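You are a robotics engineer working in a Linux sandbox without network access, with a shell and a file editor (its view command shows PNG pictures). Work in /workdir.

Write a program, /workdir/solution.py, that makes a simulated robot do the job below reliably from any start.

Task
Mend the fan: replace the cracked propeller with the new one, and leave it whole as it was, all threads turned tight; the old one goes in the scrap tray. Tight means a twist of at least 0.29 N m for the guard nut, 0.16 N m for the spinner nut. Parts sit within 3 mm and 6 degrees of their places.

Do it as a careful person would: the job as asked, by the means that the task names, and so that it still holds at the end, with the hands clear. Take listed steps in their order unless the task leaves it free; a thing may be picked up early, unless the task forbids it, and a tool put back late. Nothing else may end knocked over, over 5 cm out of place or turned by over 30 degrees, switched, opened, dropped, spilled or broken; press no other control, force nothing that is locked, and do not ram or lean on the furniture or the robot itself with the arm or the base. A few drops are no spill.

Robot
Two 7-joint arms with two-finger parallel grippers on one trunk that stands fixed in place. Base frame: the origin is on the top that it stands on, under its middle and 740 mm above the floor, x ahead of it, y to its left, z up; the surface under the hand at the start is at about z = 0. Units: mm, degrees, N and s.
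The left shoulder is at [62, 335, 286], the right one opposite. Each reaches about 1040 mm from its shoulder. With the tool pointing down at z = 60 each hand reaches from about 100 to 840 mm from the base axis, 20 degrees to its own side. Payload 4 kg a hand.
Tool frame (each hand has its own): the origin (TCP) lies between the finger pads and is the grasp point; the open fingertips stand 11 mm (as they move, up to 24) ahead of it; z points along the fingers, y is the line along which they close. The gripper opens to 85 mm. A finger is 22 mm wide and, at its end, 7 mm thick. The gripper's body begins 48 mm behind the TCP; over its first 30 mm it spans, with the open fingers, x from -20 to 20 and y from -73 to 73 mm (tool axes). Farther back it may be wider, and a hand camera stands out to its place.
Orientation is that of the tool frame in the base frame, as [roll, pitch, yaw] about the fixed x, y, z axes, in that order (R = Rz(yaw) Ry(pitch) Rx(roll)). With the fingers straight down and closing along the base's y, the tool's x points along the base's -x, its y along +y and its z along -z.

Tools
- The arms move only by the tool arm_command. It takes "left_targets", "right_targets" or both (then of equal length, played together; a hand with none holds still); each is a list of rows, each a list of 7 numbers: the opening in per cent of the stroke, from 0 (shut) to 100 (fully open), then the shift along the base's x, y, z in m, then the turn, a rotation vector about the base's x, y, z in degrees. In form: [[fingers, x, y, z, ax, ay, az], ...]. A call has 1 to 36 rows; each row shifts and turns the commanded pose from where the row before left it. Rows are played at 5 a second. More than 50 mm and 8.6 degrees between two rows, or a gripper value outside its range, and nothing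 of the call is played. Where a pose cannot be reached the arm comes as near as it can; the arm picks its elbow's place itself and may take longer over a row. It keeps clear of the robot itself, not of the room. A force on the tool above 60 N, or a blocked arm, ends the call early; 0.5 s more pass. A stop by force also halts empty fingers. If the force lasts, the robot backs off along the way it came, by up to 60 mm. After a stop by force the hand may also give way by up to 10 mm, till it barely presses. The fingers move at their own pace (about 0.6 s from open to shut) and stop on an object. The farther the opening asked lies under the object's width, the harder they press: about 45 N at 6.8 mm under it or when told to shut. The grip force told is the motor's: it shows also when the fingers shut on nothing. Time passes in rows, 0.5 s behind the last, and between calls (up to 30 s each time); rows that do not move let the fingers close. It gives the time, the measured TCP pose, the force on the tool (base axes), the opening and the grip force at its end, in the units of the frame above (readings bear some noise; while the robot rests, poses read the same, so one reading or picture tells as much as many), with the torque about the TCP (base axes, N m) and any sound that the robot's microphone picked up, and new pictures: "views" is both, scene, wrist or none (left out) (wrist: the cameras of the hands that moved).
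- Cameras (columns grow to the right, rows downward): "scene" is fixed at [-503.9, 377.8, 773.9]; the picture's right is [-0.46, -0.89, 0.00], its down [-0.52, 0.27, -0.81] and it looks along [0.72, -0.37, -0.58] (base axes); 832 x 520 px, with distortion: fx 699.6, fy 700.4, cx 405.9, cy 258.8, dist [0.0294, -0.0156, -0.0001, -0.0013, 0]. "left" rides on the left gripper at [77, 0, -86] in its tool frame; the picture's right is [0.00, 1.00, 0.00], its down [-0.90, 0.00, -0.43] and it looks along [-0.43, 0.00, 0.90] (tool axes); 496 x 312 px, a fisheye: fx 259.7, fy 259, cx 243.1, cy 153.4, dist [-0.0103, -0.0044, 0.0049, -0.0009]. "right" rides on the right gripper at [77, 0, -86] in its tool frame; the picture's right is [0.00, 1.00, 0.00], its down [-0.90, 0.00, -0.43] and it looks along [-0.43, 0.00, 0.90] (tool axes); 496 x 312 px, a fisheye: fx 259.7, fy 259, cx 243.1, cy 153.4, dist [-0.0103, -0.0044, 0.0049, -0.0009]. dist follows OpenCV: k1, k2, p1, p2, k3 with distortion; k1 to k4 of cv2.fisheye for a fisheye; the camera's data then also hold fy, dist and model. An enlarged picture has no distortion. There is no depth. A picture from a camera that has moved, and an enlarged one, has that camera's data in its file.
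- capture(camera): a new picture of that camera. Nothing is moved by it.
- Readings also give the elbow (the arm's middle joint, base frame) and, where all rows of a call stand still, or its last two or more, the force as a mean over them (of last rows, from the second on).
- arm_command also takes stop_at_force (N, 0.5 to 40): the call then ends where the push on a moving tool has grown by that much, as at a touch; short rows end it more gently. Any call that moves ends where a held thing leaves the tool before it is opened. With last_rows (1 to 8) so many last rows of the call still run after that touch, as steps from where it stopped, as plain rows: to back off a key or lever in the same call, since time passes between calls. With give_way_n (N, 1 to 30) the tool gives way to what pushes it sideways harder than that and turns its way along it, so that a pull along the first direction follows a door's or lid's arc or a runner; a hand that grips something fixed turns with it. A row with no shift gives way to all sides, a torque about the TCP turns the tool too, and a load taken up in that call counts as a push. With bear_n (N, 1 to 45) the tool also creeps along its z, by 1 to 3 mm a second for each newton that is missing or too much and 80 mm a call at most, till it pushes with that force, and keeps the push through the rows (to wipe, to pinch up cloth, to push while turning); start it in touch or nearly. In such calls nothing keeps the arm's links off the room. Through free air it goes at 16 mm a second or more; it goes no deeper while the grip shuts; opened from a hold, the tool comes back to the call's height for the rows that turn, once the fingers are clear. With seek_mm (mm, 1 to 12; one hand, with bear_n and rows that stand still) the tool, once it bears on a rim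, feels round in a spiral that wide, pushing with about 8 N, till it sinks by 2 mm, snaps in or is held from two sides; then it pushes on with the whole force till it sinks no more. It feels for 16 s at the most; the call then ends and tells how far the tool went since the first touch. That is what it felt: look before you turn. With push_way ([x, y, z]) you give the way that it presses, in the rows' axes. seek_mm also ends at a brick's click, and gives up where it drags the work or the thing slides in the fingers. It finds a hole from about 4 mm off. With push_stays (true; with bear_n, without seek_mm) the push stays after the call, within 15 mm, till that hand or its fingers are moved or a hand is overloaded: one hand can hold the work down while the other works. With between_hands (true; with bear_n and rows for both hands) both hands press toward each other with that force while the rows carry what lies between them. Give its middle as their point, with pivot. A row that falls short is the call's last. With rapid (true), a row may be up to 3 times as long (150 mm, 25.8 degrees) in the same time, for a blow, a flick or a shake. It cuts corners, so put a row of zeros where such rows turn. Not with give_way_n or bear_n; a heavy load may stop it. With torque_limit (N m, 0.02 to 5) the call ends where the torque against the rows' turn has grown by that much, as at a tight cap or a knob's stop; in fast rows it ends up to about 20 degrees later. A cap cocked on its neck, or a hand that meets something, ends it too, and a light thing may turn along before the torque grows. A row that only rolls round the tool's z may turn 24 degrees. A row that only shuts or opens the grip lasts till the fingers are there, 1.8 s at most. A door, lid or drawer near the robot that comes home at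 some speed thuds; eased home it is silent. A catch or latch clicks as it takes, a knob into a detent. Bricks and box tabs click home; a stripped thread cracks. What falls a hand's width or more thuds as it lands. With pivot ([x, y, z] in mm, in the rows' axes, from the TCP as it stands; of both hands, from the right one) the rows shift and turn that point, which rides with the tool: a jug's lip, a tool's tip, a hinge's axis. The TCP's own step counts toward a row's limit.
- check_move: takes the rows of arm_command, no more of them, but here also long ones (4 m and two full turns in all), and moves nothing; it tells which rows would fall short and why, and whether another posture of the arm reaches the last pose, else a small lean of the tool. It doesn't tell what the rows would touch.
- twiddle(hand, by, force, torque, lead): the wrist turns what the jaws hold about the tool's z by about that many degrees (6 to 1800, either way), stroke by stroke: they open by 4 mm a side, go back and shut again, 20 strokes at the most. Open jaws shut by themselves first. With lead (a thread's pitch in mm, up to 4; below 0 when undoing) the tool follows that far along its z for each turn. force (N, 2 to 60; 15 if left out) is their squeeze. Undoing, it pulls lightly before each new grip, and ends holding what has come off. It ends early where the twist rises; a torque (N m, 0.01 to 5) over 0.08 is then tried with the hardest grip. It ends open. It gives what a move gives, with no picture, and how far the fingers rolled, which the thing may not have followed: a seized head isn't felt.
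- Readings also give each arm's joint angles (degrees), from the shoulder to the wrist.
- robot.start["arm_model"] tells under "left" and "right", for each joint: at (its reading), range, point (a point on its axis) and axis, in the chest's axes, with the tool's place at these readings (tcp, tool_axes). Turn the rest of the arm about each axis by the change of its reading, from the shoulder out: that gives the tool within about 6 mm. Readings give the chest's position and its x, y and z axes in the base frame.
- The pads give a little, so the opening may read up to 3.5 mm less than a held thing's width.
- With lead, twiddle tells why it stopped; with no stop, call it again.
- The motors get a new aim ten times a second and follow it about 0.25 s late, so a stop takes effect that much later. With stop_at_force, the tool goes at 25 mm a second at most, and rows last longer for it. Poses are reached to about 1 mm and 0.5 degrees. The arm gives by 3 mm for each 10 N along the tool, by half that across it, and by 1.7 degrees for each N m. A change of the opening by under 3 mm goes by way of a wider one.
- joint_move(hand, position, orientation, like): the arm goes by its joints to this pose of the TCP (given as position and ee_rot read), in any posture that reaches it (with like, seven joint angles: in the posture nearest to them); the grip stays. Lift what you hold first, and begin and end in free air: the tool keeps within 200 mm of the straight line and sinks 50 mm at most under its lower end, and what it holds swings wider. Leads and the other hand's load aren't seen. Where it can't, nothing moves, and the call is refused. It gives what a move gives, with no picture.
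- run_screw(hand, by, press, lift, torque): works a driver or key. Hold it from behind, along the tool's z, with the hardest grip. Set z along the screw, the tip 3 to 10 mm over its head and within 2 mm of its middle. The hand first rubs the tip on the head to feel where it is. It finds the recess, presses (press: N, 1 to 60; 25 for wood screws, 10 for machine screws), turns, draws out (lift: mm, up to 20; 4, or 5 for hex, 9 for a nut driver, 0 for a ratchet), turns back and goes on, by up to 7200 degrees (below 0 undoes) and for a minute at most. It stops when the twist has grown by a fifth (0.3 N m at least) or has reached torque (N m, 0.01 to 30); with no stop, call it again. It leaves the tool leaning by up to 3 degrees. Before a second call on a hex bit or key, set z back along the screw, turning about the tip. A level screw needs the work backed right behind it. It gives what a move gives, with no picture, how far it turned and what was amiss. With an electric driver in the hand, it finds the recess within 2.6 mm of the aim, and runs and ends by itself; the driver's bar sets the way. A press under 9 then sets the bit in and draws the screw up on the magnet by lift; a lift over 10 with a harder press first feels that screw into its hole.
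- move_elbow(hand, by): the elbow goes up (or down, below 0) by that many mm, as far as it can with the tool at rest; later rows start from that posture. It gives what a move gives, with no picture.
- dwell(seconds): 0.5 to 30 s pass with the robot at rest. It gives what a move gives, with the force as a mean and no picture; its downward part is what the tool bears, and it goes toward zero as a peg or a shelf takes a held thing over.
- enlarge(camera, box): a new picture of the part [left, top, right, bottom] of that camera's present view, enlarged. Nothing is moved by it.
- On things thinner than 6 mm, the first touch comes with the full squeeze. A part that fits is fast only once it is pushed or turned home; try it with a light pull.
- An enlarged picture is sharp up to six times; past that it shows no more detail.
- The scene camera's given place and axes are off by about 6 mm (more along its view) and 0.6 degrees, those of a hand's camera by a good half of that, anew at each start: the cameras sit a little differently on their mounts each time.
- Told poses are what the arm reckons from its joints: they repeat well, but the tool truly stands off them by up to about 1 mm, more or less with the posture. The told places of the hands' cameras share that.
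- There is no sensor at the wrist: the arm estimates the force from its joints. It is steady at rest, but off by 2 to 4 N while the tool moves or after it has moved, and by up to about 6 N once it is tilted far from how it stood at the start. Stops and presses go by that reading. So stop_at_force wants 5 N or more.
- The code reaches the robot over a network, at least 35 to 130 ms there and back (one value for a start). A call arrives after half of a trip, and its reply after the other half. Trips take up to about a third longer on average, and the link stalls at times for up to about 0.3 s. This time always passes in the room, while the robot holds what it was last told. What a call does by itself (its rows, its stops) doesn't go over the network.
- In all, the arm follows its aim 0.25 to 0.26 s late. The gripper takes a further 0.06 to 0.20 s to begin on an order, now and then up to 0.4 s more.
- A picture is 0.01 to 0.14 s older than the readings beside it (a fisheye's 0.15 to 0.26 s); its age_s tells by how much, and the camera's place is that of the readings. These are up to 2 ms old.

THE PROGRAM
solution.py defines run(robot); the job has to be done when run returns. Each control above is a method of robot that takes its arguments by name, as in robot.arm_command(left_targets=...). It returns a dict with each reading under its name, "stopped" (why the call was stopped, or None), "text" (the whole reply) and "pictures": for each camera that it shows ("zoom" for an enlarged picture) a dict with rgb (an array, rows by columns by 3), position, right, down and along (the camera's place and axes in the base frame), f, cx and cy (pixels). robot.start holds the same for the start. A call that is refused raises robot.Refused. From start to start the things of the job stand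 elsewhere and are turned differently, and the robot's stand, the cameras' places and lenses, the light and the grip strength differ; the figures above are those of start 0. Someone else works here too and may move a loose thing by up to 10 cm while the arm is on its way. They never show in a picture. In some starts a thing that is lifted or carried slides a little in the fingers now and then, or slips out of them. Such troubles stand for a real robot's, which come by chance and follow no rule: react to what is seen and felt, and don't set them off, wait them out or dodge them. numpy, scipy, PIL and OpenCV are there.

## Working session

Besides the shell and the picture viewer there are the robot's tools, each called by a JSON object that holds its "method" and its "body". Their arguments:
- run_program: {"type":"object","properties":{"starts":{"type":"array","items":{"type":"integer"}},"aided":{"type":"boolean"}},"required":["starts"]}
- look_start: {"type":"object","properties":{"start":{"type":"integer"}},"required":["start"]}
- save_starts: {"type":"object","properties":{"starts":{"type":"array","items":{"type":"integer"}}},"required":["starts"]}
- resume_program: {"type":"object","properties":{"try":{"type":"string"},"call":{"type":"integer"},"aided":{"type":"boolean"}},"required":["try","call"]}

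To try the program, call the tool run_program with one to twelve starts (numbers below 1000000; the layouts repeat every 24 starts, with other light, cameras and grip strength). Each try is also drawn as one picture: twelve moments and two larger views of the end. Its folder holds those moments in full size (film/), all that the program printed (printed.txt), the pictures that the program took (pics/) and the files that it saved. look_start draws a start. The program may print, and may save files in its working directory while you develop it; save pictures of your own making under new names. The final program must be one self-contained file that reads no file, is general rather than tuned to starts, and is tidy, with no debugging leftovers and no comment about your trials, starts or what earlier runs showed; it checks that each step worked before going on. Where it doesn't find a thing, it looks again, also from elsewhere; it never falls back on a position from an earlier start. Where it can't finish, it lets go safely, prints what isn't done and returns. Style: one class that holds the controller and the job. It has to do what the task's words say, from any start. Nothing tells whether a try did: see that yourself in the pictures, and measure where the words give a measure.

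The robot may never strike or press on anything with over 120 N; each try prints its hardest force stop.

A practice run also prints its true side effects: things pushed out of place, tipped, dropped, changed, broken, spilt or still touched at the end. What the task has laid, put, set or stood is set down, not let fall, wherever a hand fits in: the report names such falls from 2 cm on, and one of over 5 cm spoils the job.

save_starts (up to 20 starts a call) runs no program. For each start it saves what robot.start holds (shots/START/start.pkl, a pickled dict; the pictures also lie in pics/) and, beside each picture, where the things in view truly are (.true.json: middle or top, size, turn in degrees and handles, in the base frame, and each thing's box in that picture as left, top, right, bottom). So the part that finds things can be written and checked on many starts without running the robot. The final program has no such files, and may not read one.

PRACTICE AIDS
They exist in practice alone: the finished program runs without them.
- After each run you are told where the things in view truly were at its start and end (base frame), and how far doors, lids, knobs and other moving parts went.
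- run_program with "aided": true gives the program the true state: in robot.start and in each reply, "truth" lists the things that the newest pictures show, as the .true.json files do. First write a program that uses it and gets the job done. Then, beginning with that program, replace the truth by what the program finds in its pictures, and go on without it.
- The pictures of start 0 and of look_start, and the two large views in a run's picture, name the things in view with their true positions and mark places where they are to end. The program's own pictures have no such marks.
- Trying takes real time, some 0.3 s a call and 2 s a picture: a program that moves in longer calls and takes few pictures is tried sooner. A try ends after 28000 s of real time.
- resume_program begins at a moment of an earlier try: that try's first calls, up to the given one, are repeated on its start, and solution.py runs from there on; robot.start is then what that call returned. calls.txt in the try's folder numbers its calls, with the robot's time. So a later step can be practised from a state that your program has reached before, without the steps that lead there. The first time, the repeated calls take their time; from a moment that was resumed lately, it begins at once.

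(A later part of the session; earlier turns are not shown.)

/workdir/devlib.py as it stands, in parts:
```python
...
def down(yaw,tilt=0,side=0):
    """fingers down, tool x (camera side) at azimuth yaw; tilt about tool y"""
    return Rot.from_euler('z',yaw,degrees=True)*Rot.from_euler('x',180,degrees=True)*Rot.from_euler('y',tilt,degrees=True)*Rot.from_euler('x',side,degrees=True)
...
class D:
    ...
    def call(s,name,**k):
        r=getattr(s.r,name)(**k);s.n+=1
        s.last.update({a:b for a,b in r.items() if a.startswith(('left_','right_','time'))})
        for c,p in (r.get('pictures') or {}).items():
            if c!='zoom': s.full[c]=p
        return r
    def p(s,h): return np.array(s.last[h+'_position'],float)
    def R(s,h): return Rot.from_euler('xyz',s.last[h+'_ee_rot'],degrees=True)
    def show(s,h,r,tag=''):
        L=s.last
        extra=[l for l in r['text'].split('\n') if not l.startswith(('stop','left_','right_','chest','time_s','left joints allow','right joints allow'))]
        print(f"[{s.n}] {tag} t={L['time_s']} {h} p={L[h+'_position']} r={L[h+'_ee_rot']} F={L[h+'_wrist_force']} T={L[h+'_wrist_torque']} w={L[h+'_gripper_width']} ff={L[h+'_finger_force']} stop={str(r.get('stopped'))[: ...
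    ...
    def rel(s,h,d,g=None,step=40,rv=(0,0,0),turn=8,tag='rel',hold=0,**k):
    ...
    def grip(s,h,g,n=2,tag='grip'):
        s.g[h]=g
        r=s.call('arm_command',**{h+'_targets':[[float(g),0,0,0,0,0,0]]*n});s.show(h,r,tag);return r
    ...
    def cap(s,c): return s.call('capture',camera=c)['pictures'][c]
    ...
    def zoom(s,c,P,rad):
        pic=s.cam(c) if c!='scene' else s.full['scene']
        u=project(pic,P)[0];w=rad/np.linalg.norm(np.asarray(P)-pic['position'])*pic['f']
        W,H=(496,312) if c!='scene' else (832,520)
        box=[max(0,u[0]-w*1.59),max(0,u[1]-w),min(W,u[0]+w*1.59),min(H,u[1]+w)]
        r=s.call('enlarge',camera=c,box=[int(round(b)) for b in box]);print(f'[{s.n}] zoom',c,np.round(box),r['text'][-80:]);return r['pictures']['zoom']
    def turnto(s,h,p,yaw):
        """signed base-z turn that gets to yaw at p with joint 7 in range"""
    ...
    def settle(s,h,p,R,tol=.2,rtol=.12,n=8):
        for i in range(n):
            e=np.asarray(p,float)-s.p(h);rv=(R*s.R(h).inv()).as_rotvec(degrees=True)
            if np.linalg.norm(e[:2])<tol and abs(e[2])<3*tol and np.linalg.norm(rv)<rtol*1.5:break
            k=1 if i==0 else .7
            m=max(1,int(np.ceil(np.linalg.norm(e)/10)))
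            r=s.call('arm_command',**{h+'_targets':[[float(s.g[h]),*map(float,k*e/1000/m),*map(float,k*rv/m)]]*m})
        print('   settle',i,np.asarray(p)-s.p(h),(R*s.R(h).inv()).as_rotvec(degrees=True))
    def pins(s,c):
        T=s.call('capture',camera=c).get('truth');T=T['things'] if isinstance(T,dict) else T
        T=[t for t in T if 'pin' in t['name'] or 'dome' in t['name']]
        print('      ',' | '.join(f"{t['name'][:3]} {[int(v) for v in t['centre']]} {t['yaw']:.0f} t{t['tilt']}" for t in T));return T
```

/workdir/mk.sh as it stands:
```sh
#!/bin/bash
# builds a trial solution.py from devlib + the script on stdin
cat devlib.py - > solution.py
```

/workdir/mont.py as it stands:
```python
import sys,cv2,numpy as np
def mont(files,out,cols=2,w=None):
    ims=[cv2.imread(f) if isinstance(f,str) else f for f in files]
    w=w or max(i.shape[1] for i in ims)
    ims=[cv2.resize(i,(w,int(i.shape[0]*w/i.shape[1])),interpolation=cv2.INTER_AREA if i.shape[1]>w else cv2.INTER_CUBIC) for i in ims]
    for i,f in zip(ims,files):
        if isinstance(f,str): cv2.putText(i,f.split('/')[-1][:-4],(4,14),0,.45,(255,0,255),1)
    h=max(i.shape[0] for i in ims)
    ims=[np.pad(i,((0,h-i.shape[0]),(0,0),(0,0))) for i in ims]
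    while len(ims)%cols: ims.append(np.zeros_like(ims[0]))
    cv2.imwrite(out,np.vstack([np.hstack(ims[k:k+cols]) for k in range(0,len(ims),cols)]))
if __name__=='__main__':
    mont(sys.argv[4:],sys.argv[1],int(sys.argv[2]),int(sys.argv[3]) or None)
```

View /workdir/v/a.png

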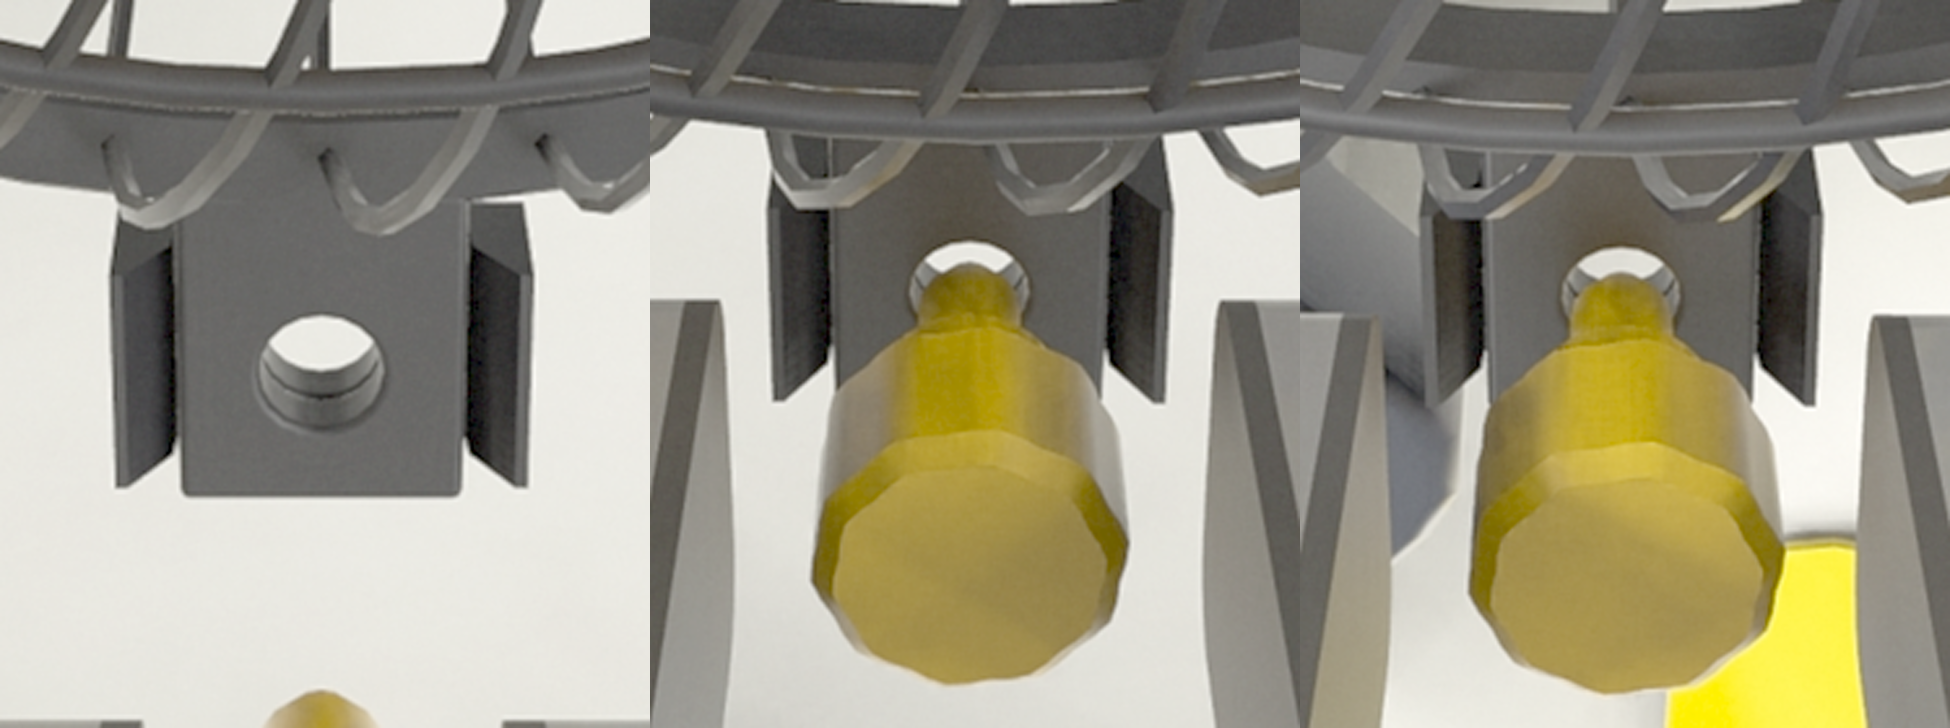

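```bash
cd /workdir; ./mk.sh <<'EOF'
def run(robot):
    d=D(robot);h='left'
    seat=np.array([159.7,49.9,178.9]);Rs=Rot.from_euler('xyz',[-179.9,-0.3,-69.9],degrees=True)
    for off,dy in [((0,0),0),((-.8,0),0),((0,.8),0),((1.2,0),0),((0,0),.7),((0,-1.6),0),((2.2,0),0),((0,0),-1.4)]:
        print('OFFSET',off,dy)
        Rt=Rot.from_euler('z',dy,degrees=True)*Rs
        d.settle(h,seat+[off[0],off[1],14],Rt,n=3)
        d.rel(h,[0,0,seat[2]+9.5-d.p(h)[2]],step=2.5)
        print('   real off',d.p(h)-seat,(d.R(h)*Rs.inv()).as_rotvec(degrees=True))
        d.pins(h)
        d.grip(h,70)
        T=d.pins(h)
        if any(t['tilt']>35 for t in T) or sum('pin' in t['name'] for t in T)<4: break
        d.settle(h,[159.7,49.9,178.9],Rot.from_euler('xyz',[-179.9,-0.3,-69.9],degrees=True),n=2)
        d.grip(h,0)
        seat=d.p(h);Rs=d.R(h)
        d.rel(h,[0,0,25],step=4)
        d.pins(h)
EOF
```

```text
(no output)
```

{"method": "resume_program", "body": {"try": "007_start0", "call": 66, "aided": true}}

```text
start 0: the program ran to its end; ended at 86 s after 7 calls; force stops 0; side effects: none; picture: runs/013_start0/film.png
truly, at the start (base frame, mm): lower wire guard middle [160.0, 50.0, 90.0], turned -90.0 degrees; new propeller middle [66.0, -162.0, 13.0], turned 22.0 degrees; domed wire guard middle [160.0, 50.0, 137.0], turned -90.0 degrees; guard nut middle [160.0, 50.0, 79.0], turned -90.0 degrees; spinner nut middle [160.0, 50.0, 135.0], turned -90.0 degrees; rim pin middle [232.0, -22.0, 111.0], turned -90.0 degrees; rim pin middle [232.0, 122.0, 111.0], turned -90.0 degrees; rim pin middle [88.0, 122.0, 111.0], turned -90.0 degrees; rim pin middle [88.0, -22.0, 111.0], turned -90.0 degrees; cracked propeller middle [157.0, 45.0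, 107.0], turned -90.0 degrees; scrap top [301.0, -189.0, 4.0], turned -78.0 degrees; leaflet middle [452.0, 170.0, 133.0], turned -78.0 degrees; scrap tray middle [301.0, -189.0, 15.0], turned -78.0 degrees
truly, at the end (base frame, mm): lower wire guard middle [160.0, 50.0, 90.0], turned -90.0 degrees; new propeller middle [66.0, -162.0, 13.0], turned 22.0 degrees; domed wire guard middle [160.0, 50.0, 137.0], turned -90.0 degrees; guard nut middle [160.0, 50.0, 79.0], turned -90.0 degrees; spinner nut middle [160.0, 50.0, 135.0], turned -90.0 degrees; rim pin middle [213.0, -54.0, 8.0], turned -48.0 degrees; rim pin middle [231.0, 122.0, 121.0], turned -52.0 degrees; rim pin middle [87.0, 122.0, 120.0], turned -112.0 degrees; rim pin middle [171.0, -112.0, 13.0], turned -144.0 degrees; cracked propeller middle [157.0, 45.0, 107.0], turned -90.0 degrees; scrap top [301.0, -189.0, 4.0], turned -78.0 degrees; leaflet middle [452.0, 170.0, 133.0], turned -78.0 degrees; scrap tray middle [301.0, -189.0, 15.0], turned -78.0 degrees
OFFSET (0, 0) 0
   settle 2 [ 0.1  0.6 -0.2] [0. 0. 0.]
[4] rel t=84.1 left p=[159.5, 49.3, 187.9] r=[-179.9, -0.3, -69.9] F=[1.2, -1.0, -1.1] T=[-0.09, 0.25, 0.22] w=41.2 ff=44.4 stop=None []
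   real off [-0.2 -0.6  9. ] [0. 0. 0.]
       dom [160, 49, 146] -90 t0 | spi [160, 50, 135] -90 t0 | rim [227, -27, 127] 6 t41 | rim [231, 122, 120] -52 t5 | rim [86, 121, 121] -98 t12 | rim [89, -23, 121] -112 t6
[6] grip t=85.5 left p=[159.4, 49.3, 188.0] r=[-179.5, 0.0, -69.9] F=[0.7, -0.8, -0.3] T=[-0.11, 0.15, 0.2] w=59.1 ff=0.0 stop=None ['heard: thud, thud']
       dom [160, 50, 137] -90 t0 | spi [160, 50, 135] -90 t0 | rim [213, -54, 8] -48 t90 | rim [231, 122, 121] -52 t5 | rim [87, 122, 120] -112 t4 | rim [169, -111, 12] -143 t97
```

```bash
cd /workdir; cat > dev2.py <<'EOF'
class M(D):
    """moves that keep track of the commanded pose"""
    def __init__(s,robot):
        D.__init__(s,robot);s.aim={h:(s.p(h),s.R(h)) for h in('left','right')}
    def sync(s,h): s.aim[h]=(s.p(h),s.R(h))
    def to(s,h,p=None,R=None,g=None,step=40,tag='to',spin=None,hold=0,**k):
        p0,R0=s.aim[h];p=p0 if p is None else np.asarray(p,float);R=R0 if R is None else R
        if g is not None:s.g[h]=g
        Z=Rot.from_euler('z',spin or 0,degrees=True)
        rest=((Z*R0).inv()*R).as_rotvec(degrees=True)
        n=max(1,int(np.ceil(max(np.linalg.norm(p-p0)/step,(abs(spin or 0)+np.linalg.norm(rest))/8))))
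        rows=[];prev=R0
        for i in range(1,n+1):
            Q=Rot.from_euler('z',(spin or 0)*i/n,degrees=True)*R0*Rot.from_rotvec(rest*i/n,degrees=True)
            rows.append([float(s.g[h]),*map(float,(p-p0)/n/1000),*map(float,(Q*prev.inv()).as_rotvec(degrees=True))]);prev=Q
        rows+=[[float(s.g[h]),0,0,0,0,0,0]]*hold
        for i in range(0,len(rows),36):
            r=s.call('arm_command',**{h+'_targets':rows[i:i+36]},**k)
            if r['stopped']:break
        s.aim[h]=(p,R)
        s.show(h,r,tag);print('      err',s.p(h)-p,(s.R(h)*R.inv()).as_rotvec(degrees=True),'q',s.last[h+'_joint angles'],s.last[h+'_elbow'])
        if r['stopped']:s.sync(h)
        return r
    def fly(s,h,p,R,**k):
        x=R.apply([1,0,0]);yaw=np.degrees(np.arctan2(x[1],x[0]))
        return s.to(h,p,R,spin=s.turnto(h,p,yaw),**k)
    def along(s,h,d,**k):
        p,R=s.aim[h];return s.to(h,p+R.apply(d),**k)
def frame(x,z):
    x=np.array(x,float);z=np.array(z,float);x/=np.linalg.norm(x);z/=np.linalg.norm(z)
    return Rot.from_matrix(np.stack([x,np.cross(z,x),z],1))
EOF
cat > mk2.sh <<'EOF'
#!/bin/bash
cat devlib.py dev2.py - > solution.py
EOF
chmod +x mk2.sh
./mk2.sh <<'EOF'
def run(robot):
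    d=M(robot);B,A='left','right'
    d.fly(A,[330,-330,420],down(90))
    d.fly(B,[330,180,420],down(-70))
    d.fly(B,[232,122,200],down(-135),g=35)
    d.to(B,[232,122,137],step=20)
    d.grip(B,0)
    d.to(B,[232,122,160],step=5)
    d.to(B,[232,122,300])
    H=np.array([380.,0,350])
    RB=frame([1,0,0],[0,-1,-1]);RA=frame([0,1,1],[0,1,-1])
    pB=H-RB.apply([0,0,42]);pA=H-RA.apply([0,0,17])
    d.fly(B,pB,RB)
    d.fly(A,pA-RA.apply([0,0,60]),RA,g=30)
    d.to(A,pA,step=10,hold=1)
    d.zoom(A,H,40);d.zoom(B,H,40);d.pins(A)
    d.grip(A,0);d.grip(B,35)
    d.along(B,[0,0,-60],step=20)
    d.zoom(A,H,40);d.pins(A)
    d.fly(A,[330,-400,330],down(0))
    d.to(A,[330,-400,45]);d.to(A,[330,-400,25.5],step=5,stop_at_force=6)
    d.pins(A)
    d.grip(A,30);d.to(A,[330,-400,60],step=10,hold=1)
    d.pins(A);d.zoom(A,[335,-400,8],30)
    d.to(A,[330,-400,25.5],step=10);d.grip(A,0)
    d.to(A,[330,-400,330]);d.pins(A)
    d.fly(A,pA,RA)
    d.to(B,pB,step=10,hold=1);d.zoom(B,H,40)
    d.grip(B,0);d.grip(A,30);d.along(A,[0,0,-60],step=20)
    d.zoom(B,H,40);d.cap('scene')
    d.fly(A,[330,-330,420],down(90))
    d.fly(B,[232,122,300],down(-135))
    d.to(B,[232,122,155],hold=1);d.pins(B);d.zoom(B,[232,122,115],30)
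    d.to(B,[232,122,133],step=3,stop_at_force=20);d.pins(B)
    d.grip(B,35);d.to(B,[232,122,200]);d.pins(B)
EOF
```

```text
(no output)
```

{"method": "run_program", "body": {"starts": [0], "aided": true}}

```text
start 0: the program ran to its end; ended at 68 s after 48 calls; force stops 0; side effects: none; picture: runs/014_start0/film.png
truly, at the start (base frame, mm): lower wire guard middle [160.0, 50.0, 90.0], turned -90.0 degrees; new propeller middle [66.0, -162.0, 13.0], turned 22.0 degrees; domed wire guard middle [160.0, 50.0, 137.0], turned -90.0 degrees; guard nut middle [160.0, 50.0, 79.0], turned -90.0 degrees; spinner nut middle [160.0, 50.0, 135.0], turned -90.0 degrees; rim pin middle [232.0, -22.0, 111.0], turned -90.0 degrees; rim pin middle [232.0, 122.0, 111.0], turned -90.0 degrees; rim pin middle [88.0, 122.0, 111.0], turned -90.0 degrees; rim pin middle [88.0, -22.0, 111.0], turned -90.0 degrees; cracked propeller middle [157.0, 45.0, 107.0], turned -90.0 degrees; scrap top [301.0, -189.0, 4.0], turned -78.0 degrees; leaflet middle [452.0, 170.0, 133.0], turned -78.0 degrees; scrap tray middle [301.0, -189.0, 15.0], turned -78.0 degrees
truly, at the end (base frame, mm): lower wire guard middle [160.0, 50.0, 90.0], turned -90.0 degrees; new propeller middle [66.0, -162.0, 13.0], turned 22.0 degrees; domed wire guard middle [160.0, 50.0, 137.0], turned -90.0 degrees; guard nut middle [160.0, 50.0, 79.0], turned -90.0 degrees; spinner nut middle [160.0, 50.0, 135.0], turned -90.0 degrees; rim pin middle [232.0, -22.0, 111.0], turned -90.0 degrees; rim pin middle [232.0, 122.0, 111.0], turned -90.0 degrees; rim pin middle [88.0, 122.0, 111.0], turned -90.0 degrees; rim pin middle [88.0, -22.0, 111.0], turned -90.0 degrees; cracked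 propeller middle [157.0, 45.0, 107.0], turned -90.0 degrees; scrap top [301.0, -189.0, 4.0], turned -78.0 degrees; leaflet middle [452.0, 170.0, 133.0], turned -78.0 degrees; scrap tray middle [301.0, -189.0, 15.0], turned -78.0 degrees
stop=None []
[35] grip t=52.8 right p=[379.6, -11.9, 362.7] r=[179.8, -45.1, 90.2] F=[-3.9, -1.6, 0.1] T=[0.13, -0.39, -0.09] w=26.0 ff=0.0 stop=None []
[36] to t=54.1 right p=[379.7, -54.2, 405.0] r=[179.7, -45.1, 90.2] F=[-3.3, -1.9, -0.7] T=[0.24, -0.24, 0.03] w=26.0 ff=0.0 stop=None []
      err [-0.3   0.25  0.55] [ 0.1  -0.21 -0.01] q [-1.3, 3.2, -11.8, 102.1, -46.4, 71.6, 93.7] [81.9, -336.0, 706.0]
[37] zoom left [134. 107. 355. 247.] 2.00 times; it has an f, cx and cy of its own
[39] to t=56.5 right p=[329.8, -329.3, 421.3] r=[179.8, -0.1, 89.8] F=[-1.6, -1.1, 1.4] T=[0.25, -0.08, -0.02] w=26.0 ff=0.1 stop=None []
      err [-0.2  0.7  1.3] [ 0.1 -0.2 -0.2] q [-6.6, -5.9, -5.5, 91.0, -0.6, 94.7, 91.0] [15.9, -329.9, 704.1]
[40] to t=61.6 left p=[231.4, 122.1, 299.6] r=[-179.9, -0.1, -134.9] F=[0.9, 1.0, -0.1] T=[-0.29, 0.11, 0.19] w=15.2 ff=44.6 stop=None []
      err [-0.6  0.1 -0.4] [-0.14 -0.    0.1 ] q [29.1, -3.8, -19.4, 111.4, -1.5, 72.1, 87.0] [35.9, 350.1, 706.0]
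[41] to t=63.2 left p=[231.3, 122.8, 154.4] r=[-179.9, 0.0, -134.9] F=[1.1, 0.7, -0.8] T=[-0.3, 0.27, 0.02] w=15.2 ff=44.7 stop=None []
      err [-0.7  0.8 -0.6] [-0.07 -0.07  0.1 ] q [31.6, 9.8, -21.0, 130.0, 5.3, 40.9, 78.7] [122.1, 299.1, 701.0]
       dom [160, 50, 137] -90 t0 | spi [160, 50, 135] -90 t0 | rim [232, -22, 111] -90 t0 | rim [231, 122, 129] -90 t1 | rim [88, 122, 111] -90 t0 | rim [88, -22, 111] -90 t0
[43] zoom left [157. 128. 326. 234.] 2.73 times; it has an f, cx and cy of its own
[44] to t=65.5 left p=[232.4, 122.8, 135.7] r=[-180.0, 0.0, -134.9] F=[0.8, 2.6, 7.2] T=[-0.18, 0.32, 0.24] w=15.2 ff=44.7 stop=None ['heard: snap']
      err [0.4 0.8 2.7] [-0.  -0.   0.1] q [32.5, 12.6, -20.3, 131.7, 7.3, 36.6, 76.6] [138.9, 286.9, 697.0]
       dom [160, 50, 137] -90 t0 | spi [160, 50, 135] -90 t0 | rim [232, -22, 111] -90 t0 | rim [232, 122, 111] -90 t2 | rim [88, 122, 111] -90 t0 | rim [88, -22, 111] -90 t0
[46] grip t=67.2 left p=[232.3, 122.9, 135.7] r=[-180.0, -0.1, -134.9] F=[1.1, 0.7, -2.0] T=[-0.24, 0.25, 0.22] w=30.0 ff=0.1 stop=None []
[47] to t=68.2 left p=[231.8, 122.3, 199.5] r=[-179.8, -0.1, -134.9] F=[2.8, 0.0, -1.8] T=[-0.12, 0.46, 0.08] w=30.0 ff=0.0 stop=None []
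      err [-0.2  0.3 -0.5] [-0.21 -0.07  0.1 ] q [29.3, 4.1, -21.9, 125.0, 1.9, 51.0, 82.5] [86.9, 322.1, 706.0]
       dom [160, 50, 137] -90 t0 | spi [160, 50, 135] -90 t0 | rim [232, -22, 111] -90 t0 | rim [232, 122, 111] -90 t2 | rim [88, 122, 111] -90 t0 | rim [88, -22, 111] -90 t0
```

```bash
cd /workdir; cut -c1-230 runs/014_start0/printed.txt | head -75; python3 mont.py v/a.png 4 480 runs/014_start0/pics/*zoom.png runs/014_start0/pics/0[1-9]*scene.png
```

```text
[1] to t=3.0 right p=[329.4, -329.6, 420.9] r=[179.9, -0.1, 89.9] F=[-1.4, -0.2, 1.8] T=[0.26, -0.06, -0.04] w=85.2 ff=0.1 stop=None []
      err [-0.6  0.4  0.9] [ 0.1 -0.1 -0.1] q [-8.3, -5.9, -6.8, 91.2, -0.8, 94.6, 91.3] [15.9, -329.0, 703.9]
[2] to t=6.4 left p=[330.0, 180.5, 419.5] r=[-179.9, 0.1, -69.9] F=[0.3, -0.4, -0.3] T=[-0.04, 0.11, 0.05] w=85.2 ff=0.0 stop=None []
      err [ 0.   0.5 -0.5] [ 0.13 -0.06  0.1 ] q [21.4, -0.4, -7.4, 86.3, 0.1, 94.1, 41.1] [58.0, 337.0, 707.0]
[3] to t=8.7 left p=[230.9, 122.9, 199.4] r=[179.9, 0.2, -135.2] F=[1.1, 1.0, -0.5] T=[-0.45, 0.15, 0.13] w=30.0 ff=0.0 stop=None []
      err [-1.1  0.9 -0.6] [ 0.21 -0.07 -0.2 ] q [32.3, 4.0, -19.0, 125.0, 1.9, 51.3, 82.7] [86.0, 320.0, 705.8]
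[4] to t=10.1 left p=[231.1, 122.4, 136.7] r=[179.9, 0.2, -135.1] F=[0.8, 0.5, -0.1] T=[-0.18, 0.06, 0.15] w=30.0 ff=0.0 stop=None []
      err [-0.9  0.4 -0.3] [ 0.21 -0.07 -0.1 ] q [34.4, 12.3, -18.6, 131.6, 6.8, 37.0, 77.1] [135.9, 285.1, 697.1]
[5] grip t=11.5 left p=[231.3, 122.4, 136.9] r=[179.9, 0.2, -135.1] F=[0.7, 0.2, -0.5] T=[-0.17, -0.05, 0.15] w=15.6 ff=44.7 stop=None []
[6] to t=13.0 left p=[231.6, 122.6, 159.7] r=[179.9, 0.2, -135.1] F=[1.4, 0.7, -1.7] T=[-0.22, 0.12, 0.29] w=15.6 ff=45.0 stop=None ['heard: pop']
      err [-0.4  0.6 -0.3] [ 0.21 -0.07 -0.1 ] q [33.0, 9.0, -19.4, 129.3, 4.7, 42.4, 79.4] [117.0, 300.0, 702.0]
[7] to t=14.4 left p=[231.6, 123.1, 300.1] r=[180.0, -0.1, -135.0] F=[0.2, 1.2, -1.1] T=[-0.16, 0.05, 0.08] w=15.6 ff=44.9 stop=None []
      err [-0.4  1.1  0.1] [-0.07  0.07 -0.  ] q [29.7, -3.9, -18.7, 111.4, -1.4, 72.3, 87.1] [36.1, 349.9, 706.1]
[8] to t=19.8 left p=[379.1, 31.1, 380.5] r=[134.9, 0.1, 0.2] F=[0.7, 2.7, -1.8] T=[-0.58, 0.24, -0.23] w=15.6 ff=44.9 stop=None []
      err [-0.9  1.4  0.8] [-0.1  0.1  0.2] q [15.4, 4.5, 1.8, 105.4, -48.7, 66.7, 5.0] [93.0, 326.1, 705.1]
[9] to t=22.2 right p=[379.3, -54.1, 405.3] r=[-179.7, -44.9, 89.9] F=[-4.0, -2.3, -0.2] T=[0.22, -0.41, -0.02] w=25.6 ff=0.0 stop=None []
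      err [-0.7   0.35  0.85] [-0.1   0.21  0.11] q [-1.2, 3.4, -11.8, 101.7, -46.1, 72.1, 93.3] [84.0, -336.0, 706.1]
[10] to t=24.4 right p=[379.5, -11.6, 362.6] r=[-179.9, -45.0, 90.0] F=[-4.5, -3.1, 0.4] T=[0.35, -0.35, 0.0] w=25.6 ff=0.1 stop=None []
      err [-0.5   0.42  0.58] [0.   0.07 0.07] q [3.4, 6.9, -15.3, 106.4, -48.1, 60.6, 94.0] [108.9, -332.9, 704.1]
[11] zoom right [116. 125. 372. 286.] 1.59 times; it has an f, cx and cy of its own
[12] zoom left [134. 107. 354. 245.] 2.01 times; it has an f, cx and cy of its own
       dom [160, 50, 137] -90 t0 | spi [160, 50, 135] -90 t0 | rim [232, -22, 111] -90 t0 | rim [379, 13, 362] 36 t43 | rim [88, 122, 111] -90 t0 | rim [88, -22, 111] -90 t0
[14] grip t=26.0 right p=[379.0, -11.7, 362.7] r=[-179.9, -45.0, 90.1] F=[-7.1, -2.6, 0.8] T=[0.29, -0.42, -0.04] w=5.6 ff=41.5 stop=None []
[15] grip t=27.1 left p=[379.0, 30.9, 380.3] r=[134.9, 0.1, 0.2] F=[0.7, 2.1, -1.6] T=[-0.46, 0.26, -0.11] w=30.4 ff=0.0 stop=None []
[16] to t=28.3 left p=[378.9, 73.6, 422.6] r=[134.9, 0.0, 0.3] F=[-0.1, 2.8, -2.2] T=[-0.51, -0.01, -0.24] w=30.4 ff=0.1 stop=None []
      err [-1.1   1.48  0.48] [-0.1 -0.   0.3] q [11.3, 1.6, 5.1, 100.5, -46.4, 76.9, 4.1] [73.0, 332.9, 706.1]
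[17] zoom right [116. 125. 372. 286.] 1.59 times; it has an f, cx and cy of its own
       dom [160, 50, 137] -90 t0 | spi [160, 50, 135] -90 t0 | rim [232, -22, 111] -90 t0 | rim [380, 13, 362] 36 t44 | rim [88, 122, 111] -90 t0 | rim [88, -22, 111] -90 t0
[19] to t=32.4 right p=[329.7, -399.9, 330.6] r=[-179.9, 0.2, 0.0] F=[-0.8, -0.5, 1.5] T=[0.28, 0.08, 0.03] w=5.6 ff=42.5 stop=None []
      err [-0.3  0.1  0.6] [ 0.1  0.2 -0. ] q [-24.5, -3.6, -8.9, 105.6, -0.6, 78.1, 15.7] [32.9, -324.1, 706.0]
[20] to t=34.6 right p=[330.3, -398.3, 45.7] r=[-180.0, 0.0, 0.1] F=[-2.5, 0.1, 1.1] T=[0.03, -0.4, -0.04] w=5.6 ff=42.2 stop=None []
      err [0.3 1.7 0.7] [0.  0.  0.1] q [-17.8, 27.9, -4.4, 136.8, 7.8, 15.5, 6.5] [246.0, -394.9, 658.1]
[21] to t=36.0 right p=[330.1, -399.1, 26.2] r=[-180.0, 0.1, 0.1] F=[-1.6, -0.8, 0.9] T=[0.3, -0.16, 0.21] w=5.6 ff=42.7 stop=None []
      err [0.1 0.9 0.7] [-0.   0.1  0.1] q [-16.9, 31.7, -3.0, 137.5, 8.4, 11.1, 6.2] [270.1, -399.0, 644.1]
       dom [160, 50, 137] -90 t0 | spi [160, 50, 135] -90 t0 | rim [232, -22, 111] -90 t0 | rim [348, -400, 8] -88 t88 | rim [88, 122, 111] -90 t0 | rim [88, -22, 111] -90 t0
[23] grip t=37.4 right p=[330.1, -399.2, 26.1] r=[-180.0, 0.1, 0.1] F=[-1.6, -0.8, 0.9] T=[0.25, -0.11, 0.16] w=26.0 ff=0.2 stop=None []
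[24] to t=39.0 right p=[329.8, -399.2, 60.4] r=[-180.0, 0.1, 0.1] F=[-2.1, -0.8, 0.7] T=[0.25, -0.3, 0.0] w=26.0 ff=0.0 stop=None []
      err [-0.2  0.8  0.4] [-0.   0.1  0.1] q [-18.9, 25.2, -5.4, 136.1, 7.2, 19.0, 7.2] [227.0, -392.9, 667.2]
       dom [160, 50, 137] -90 t0 | spi [160, 50, 135] -90 t0 | rim [232, -22, 111] -90 t0 | rim [348, -400, 8] -90 t90 | rim [88, 122, 111] -90 t0 | rim [88, -22, 111] -90 t0
[26] zoom right [165. 112. 324. 212.] 2.96 times; it has an f, cx and cy of its own
[27] to t=40.5 right p=[330.3, -399.1, 26.0] r=[-180.0, 0.1, 0.1] F=[-1.7, -0.6, 1.7] T=[0.08, -0.29, 0.2] w=26.0 ff=0.0 stop=None []
      err [0.3 0.9 0.5] [-0.   0.1  0.1] q [-16.9, 31.7, -3.0, 137.4, 8.4, 11.1, 6.2] [270.0, -399.0, 643.9]
[28] grip t=41.9 right p=[330.2, -399.1, 26.0] r=[-180.0, 0.1, 0.1] F=[-1.3, -0.9, 2.1] T=[0.15, -0.21, 0.24] w=5.6 ff=42.4 stop=None []
[29] to t=44.0 right p=[329.7, -398.6, 330.0] r=[-180.0, 0.1, 0.1] F=[-0.7, -0.2, 1.6] T=[0.04, -0.04, -0.02] w=5.6 ff=42.0 stop=None []
      err [-0.3  1.4  0. ] [-0.   0.1  0.1] q [-23.3, -3.7, -8.1, 105.8, -0.5, 78.0, 15.5] [32.0, -324.1, 705.8]
       dom [160, 50, 137] -90 t0 | spi [160, 50, 135] -90 t0 | rim [232, -22, 111] -90 t0 | rim [347, -399, 312] -90 t90 | rim [88, 122, 111] -90 t0 | rim [88, -22, 111] -90 t0
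[31] to t=48.2 right p=[379.6, -10.8, 362.9] r=[179.8, -45.1, 90.3] F=[-4.5, -1.4, 0.0] T=[0.17, -0.46, -0.11] w=5.6 ff=42.6 stop=None []
      err [-0.4   1.22  0.88] [ 0.1  -0.14  0.16] q [3.4, 6.9, -15.3, 106.4, -48.2, 60.5, 94.3] [109.2, -333.0, 704.0]
[32] to t=50.1 left p=[379.1, 30.7, 379.6] r=[134.9, 0.1, 0.2] F=[1.2, 2.6, -0.1] T=[-0.35, 0.11, -0.35] w=30.4 ff=0.0 stop=None []
      err [-0.9  1.  -0.1] [-0.1  0.1  0.2] q [15.2, 4.5, 1.4, 105.5, -48.7, 66.4, 5.1] [93.0, 326.7, 704.9]
[33] zoom left [134. 107. 355. 246.] 2.00 times; it has an f, cx and cy of its own
[34] grip t=51.4 left p=[379.0, 30.7, 379.5] r=[134.9, 0.1, 0.2] F=[1.2, 2.4, 0.4] T=[-0.24, 0.14, -0.3] w=15.2 ff=45.3 stop=None []
[35] grip t=52.8 right p=[379.6, -11.9, 362.7] r=[179.8, -45.1, 90.2] F=[-3.9, -1.6, 0.1] T=[0.13, -0.39, -0.09] w=26.0 ff=0.0 stop=None []
[36] to t=54.1 right p=[379.7, -54.2, 405.0] r=[179.7, -45.1, 90.2] F=[-3.3, -1.9, -0.7] T=[0.24, -0.24, 0.03] w=26.0 ff=0.0 stop=None []
      err [-0.3   0.25  0.55] [ 0.1  -0.21 -0.01] q [-1.3, 3.2, -11.8, 102.1, -46.4, 71.6, 93.7] [81.9, -336.0, 706.0]
[37] zoom left [134. 107. 355. 247.] 2.00 times; it has an f, cx and cy of its own
[39] to t=56.5 right p=[329.8, -329.3, 421.3] r=[179.8, -0.1, 89.8] F=[-1.6, -1.1, 1.4] T=[0.25, -0.08, -0.02] w=26.0 ff=0.1 stop=None []
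      err [-0.2  0.7  1.3] [ 0.1 -0.2 -0.2] q [-6.6, -5.9, -5.5, 91.0, -0.6, 94.7, 91.0] [15.9, -329.9, 704.1]
[40] to t=61.6 left p=[231.4, 122.1, 299.6] r=[-179.9, -0.1, -134.9] F=[0.9, 1.0, -0.1] T=[-0.29, 0.11, 0.19] w=15.2 ff=44.6 stop=None []
      err [-0.6  0.1 -0.4] [-0.14 -0.    0.1 ] q [29.1, -3.8, -19.4, 111.4, -1.5, 72.1, 87.0] [35.9, 350.1, 706.0]
[41] to t=63.2 left p=[231.3, 122.8, 154.4] r=[-179.9, 0.0, -134.9] F=[1.1, 0.7, -0.8] T=[-0.3, 0.27, 0.02] w=15.2 ff=44.7 stop=None []
      err [-0.7  0.8 -0.6] [-0.07 -0.07  0.1 ] q [31.6, 9.8, -21.0, 130.0, 5.3, 40.9, 78.7] [122.1, 299.1, 701.0]
       dom [160, 50, 137] -90 t0 | spi [160, 50, 135] -90 t0 | rim [232, -22, 111] -90 t0 | rim [231, 122, 129] -90 t1 | rim [88, 122, 111] -90 t0 | rim [88, -22, 111] -90 t0
[43] zoom left [157. 128. 326. 234.] 2.73 times; it has an f, cx and cy of its own
[44] to t=65.5 left p=[232.4, 122.8, 135.7] r=[-180.0, 0.0, -134.9] F=[0.8, 2.6, 7.2] T=[-0.18, 0.32, 0.24] w=15.2 ff=44.7 stop=None ['heard: snap']
      err [0.4 0.8 2.7] [-0.  -0.   0.1] q [32.5, 12.6, -20.3, 131.7, 7.3, 36.6, 76.6] [138.9, 286.9, 697.0]
       dom [160, 50, 137] -90 t0 | spi [160, 50, 135] -90 t0 | rim [232, -22, 111] -90 t0 | rim [232, 122, 111] -90 t2 | rim [88, 122, 111] -90 t0 | rim [88, -22, 111] -90 t0
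[46] grip t=67.2 left p=[232.3, 122.9, 135.7] r=[-180.0, -0.1, -134.9] F=[1.1, 0.7, -2.0] T=[-0.24, 0.25, 0.22] w=30.0 ff=0.1 stop=None []
[47] to t=68.2 left p=[231.8, 122.3, 199.5] r=[-179.8, -0.1, -134.9] F=[2.8, 0.0, -1.8] T=[-0.12, 0.46, 0.08] w=30.0 ff=0.0 stop=None []
      err [-0.2  0.3 -0.5] [-0.21 -0.07  0.1 ] q [29.3, 4.1, -21.9, 125.0, 1.9, 51.0, 82.5] [86.9, 322.1, 706.0]
       dom [160, 50, 137] -90 t0 | spi [160, 50, 135] -90 t0 | rim [232, -22, 111] -90 t0 | rim [232, 122, 111] -90 t2 | rim [88, 122, 111] -90 t0 | rim [88, -22, 111] -90 t0
```

View /workdir/v/a.png

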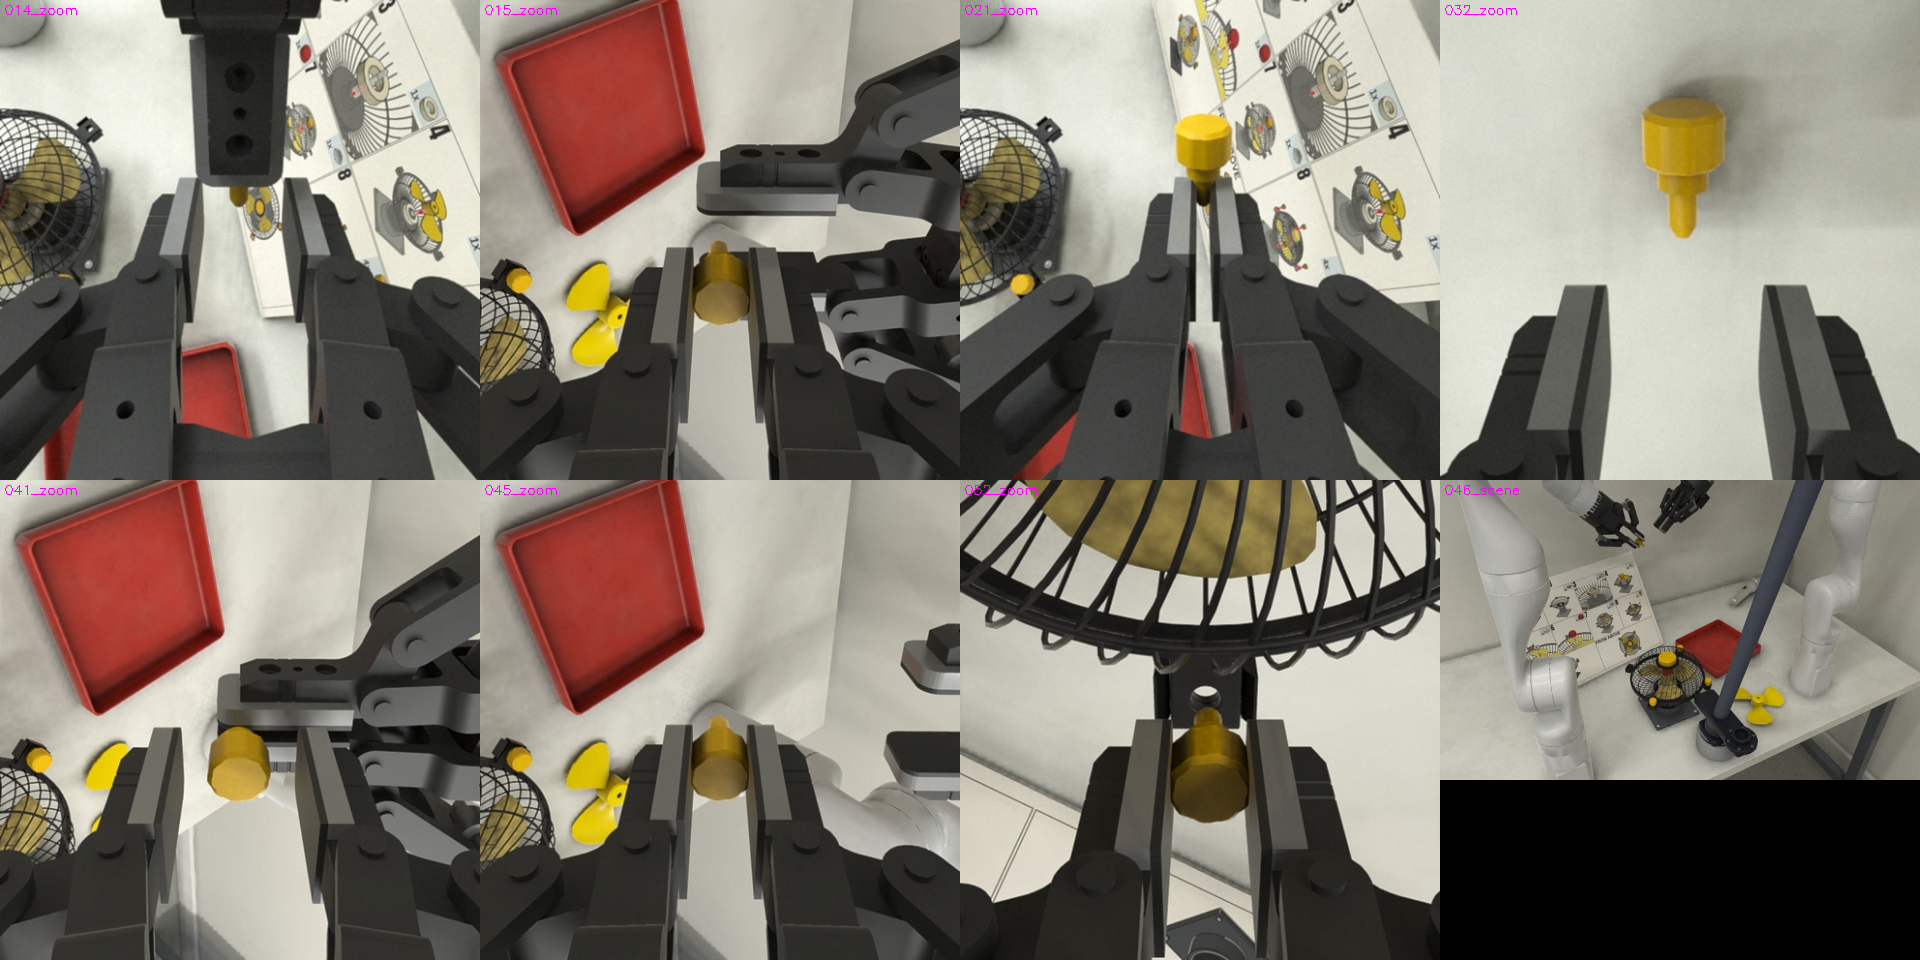

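```bash
cd /workdir; python3 - <<'E'
import json,numpy as np,pickle,glob
for s in range(24):
    T={}
    for f in glob.glob(f'shots/{s}/pics/*.true.json'):
        for t in json.load(open(f))['things']: T[t['name']]=t
    st=pickle.load(open(f'shots/{s}/start.pkl','rb'))
    c=lambda n:np.array(T[n]['centre']) if n in T else np.full(3,np.nan)
    dl=lambda n:(np.hypot(*(c(n)[:2]-[60,330])).round(),np.hypot(*(c(n)[:2]-[60,-330])).round())
    print(s,'fan',c('domed wire guard'),'tray',c('scrap tray'),[float(v) for v in dl('scrap tray')],'prop',c('new propeller'),[float(v) for v in dl('new propeller')],'leaf',c('leaflet')[:2],T.get('leaflet',{}).get('yaw'),[n for n in T if n not in('lower wire guard','new propeller','domed wire guard','guard nut','spinner nut','rim pin','cracked propeller','scrap','leaflet','scrap tray')], st['chest position'])
st=pickle.load(open('shots/3/start.pkl','rb'));print(st.keys());print(st['arm_model']['left'])
E
python3 mont.py v/a.png 4 496 shots/{0,7,16,21}/pics/000_left.png shots/{0,7,16,21}/pics/000_right.png runs/014_start0/pics/0[1-9]*_{left,right}.png
```

```text
0 fan [160.  50. 137.] tray [ 301. -189.   15.] [572.0, 279.0] prop [  66. -162.   13.] [492.0, 168.0] leaf [452. 170.] -78.0 [] [0.0, 0.0, 286.0]
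1 fan [160.  50. 137.] tray [ 356. -193.   15.] [601.0, 326.0] prop [ 109. -158.   13.] [490.0, 179.0] leaf [413. 228.] -80.0 [] [0.1, -0.0, 285.7]
2 fan [160.  50. 137.] tray [ 244. -281.   15.] [638.0, 190.0] prop [  18. -167.   13.] [499.0, 168.0] leaf [438. 297.] -82.0 ['torch'] [0.0, -0.1, 285.8]
3 fan [160.  50. 137.] tray [ 338. -136.   15.] [543.0, 339.0] prop [  26. -172.   13.] [503.0, 162.0] leaf [442. 373.] -101.0 [] [-0.0, -0.2, 285.8]
4 fan [160.  50. 137.] tray [ 287. -172.   15.] [551.0, 277.0] prop [  50. -190.   13.] [520.0, 140.0] leaf [492. 298.] -92.0 [] [-0.2, -0.1, 286.0]
5 fan [160.  50. 137.] tray [ 350. -179.   15.] [586.0, 327.0] prop [  45. -189.   13.] [519.0, 142.0] leaf [464. 233.] -103.0 [] [-0.2, -0.1, 285.9]
6 fan [ 160. -150.  137.] tray [ 345. -422.   15.] [804.0, 299.0] prop [  51. -520.   13.] [850.0, 190.0] leaf [428. -18.] -102.0 [] [0.1, 0.1, 285.8]
7 fan [ 160. -150.  137.] tray [ 261. -354.   15.] [713.0, 202.0] prop [  45. -524.   13.] [854.0, 195.0] leaf [472.  61.] -78.0 ['thrust washer'] [0.1, 0.0, 286.0]
8 fan [160.  50. 137.] tray [ 294. -220.   15.] [598.0, 259.0] prop [  67. -187.   13.] [517.0, 143.0] leaf [460. 372.] -95.0 [] [-0.2, -0.2, 285.6]
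9 fan [160. -50. 137.] tray [ 309. -333.   15.] [708.0, 249.0] prop [ -16. -164.   13.] [500.0, 183.0] leaf [475.  64.] -99.0 ['thrust washer', 'torch'] [0.2, 0.1, 285.7]
10 fan [160. 150. 137.] tray [nan nan nan] [nan, nan] prop [  54. -158.   13.] [488.0, 172.0] leaf [417. 476.] -81.0 [] [0.1, -0.0, 285.7]
11 fan [160.  50. 137.] tray [ 336. -173.   15.] [574.0, 318.0] prop [ 107. -166.   13.] [498.0, 171.0] leaf [431. 273.] -83.0 [] [-0.1, 0.1, 285.7]
12 fan [ 160. -150.  137.] tray [ 315. -412.   15.] [785.0, 268.0] prop [  81. -533.   13.] [863.0, 204.0] leaf [469.  47.] -80.0 [] [-0.1, 0.1, 285.9]
13 fan [ 160. -150.  137.] tray [nan nan nan] [nan, nan] prop [ -12. -175.   13.] [510.0, 171.0] leaf [455. 185.] -101.0 [] [-0.1, 0.2, 285.8]
14 fan [160.  50. 137.] tray [ 248. -204.   15.] [566.0, 226.0] prop [  20. -169.   13.] [501.0, 166.0] leaf [440. 354.] -111.0 [] [-0.1, -0.0, 285.7]
15 fan [ 160. -150.  137.] tray [nan nan nan] [nan, nan] prop [  78. -533.   13.] [863.0, 204.0] leaf [435. -55.] -97.0 [] [0.2, 0.1, 285.8]
16 fan [160. 150. 137.] tray [217. -98.  15.] [456.0, 280.0] prop [  -9. -162.   13.] [497.0, 182.0] leaf [454. 375.] -103.0 [] [-0.1, 0.1, 285.7]
17 fan [160. 150. 137.] tray [349. -67.  15.] [491.0, 391.0] prop [  78. -164.   13.] [494.0, 167.0] leaf [478. 413.] -92.0 [] [0.0, 0.0, 285.7]
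18 fan [160.  50. 137.] tray [ 232. -233.   15.] [589.0, 197.0] prop [  29. -155.   13.] [486.0, 178.0] leaf [402. 302.] -87.0 [] [-0.1, -0.0, 285.6]
19 fan [ 160. -150.  137.] tray [ 241. -321.   15.] [676.0, 181.0] prop [ 138. -557.   13.] [890.0, 240.0] leaf [399. 194.] -90.0 ['torch'] [0.1, -0.0, 285.8]
20 fan [160.  50. 137.] tray [ 285. -270.   15.] [641.0, 233.0] prop [  11. -156.   13.] [488.0, 181.0] leaf [466. 181.] -76.0 ['torch'] [0.1, 0.0, 285.9]
21 fan [ 190. -100.  137.] tray [197. 125.  15.] [247.0, 475.0] prop [ 367. -159.   13.] [577.0, 351.0] leaf [nan nan] None [] [0.1, 0.0, 285.9]
22 fan [160. 150. 137.] tray [ 313. -155.   15.] [547.0, 308.0] prop [  83. -177.   13.] [508.0, 155.0] leaf [393. 247.] -82.0 ['thrust washer'] [0.1, 0.1, 285.9]
23 fan [160.  50. 137.] tray [nan nan nan] [nan, nan] prop [  16. -168.   13.] [500.0, 168.0] leaf [473. 213.] -96.0 [] [-0.1, 0.0, 286.0]
dict_keys(['stopped', 'text', 'time_s', 'left_position', 'left_ee_rot', 'left_wrist_force', 'left_wrist_torque', 'left_gripper_width', 'left_finger_force', 'left_joint angles', 'left_elbow', 'right_position', 'right_ee_rot', 'right_wrist_force', 'right_wrist_torque', 'right_gripper_width', 'right_finger_force', 'right_joint angles', 'right_elbow', 'chest position', 'chest axes', 'pictures', 'arm_model'])
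{'at': [10.77, 5.41, -24.93, 85.71, 2.27, 89.41, 144.35], 'range': [[-175.0, 175.0], [-126.0, 126.0], [-175.0, 175.0], [2.0, 145.0], [-175.0, 175.0], [-117.0, 117.0], [-175.0, 175.0]], 'point': [[60.0, 330.0, -128.3], [61.0, 335.3, 0.0], [81.7, 337.8, 209.5], [97.5, 328.9, 419.2], [263.1, 202.4, 417.2], [349.1, 140.5, 416.0], [349.0, 140.4, 248.6]], 'axis': [[0.0, 0.0, -1.0], [0.1869, 0.9824, 0.0], [0.0926, -0.0176, 0.9955], [0.5817, 0.8124, -0.0397], [0.8127, -0.5825, -0.0108], [0.5826, 0.8128, -0.0001], [-0.0005, 0.0002, -1.0]], 'slides': [False, False, False, False, False, False, False], 'tcp': [348.9, 140.4, 106.5], 'tool_axes': [[-1.0, -0.0004, 0.0005], [-0.0004, 1.0, 0.0002], [-0.0005, 0.0002, -1.0]]}
```

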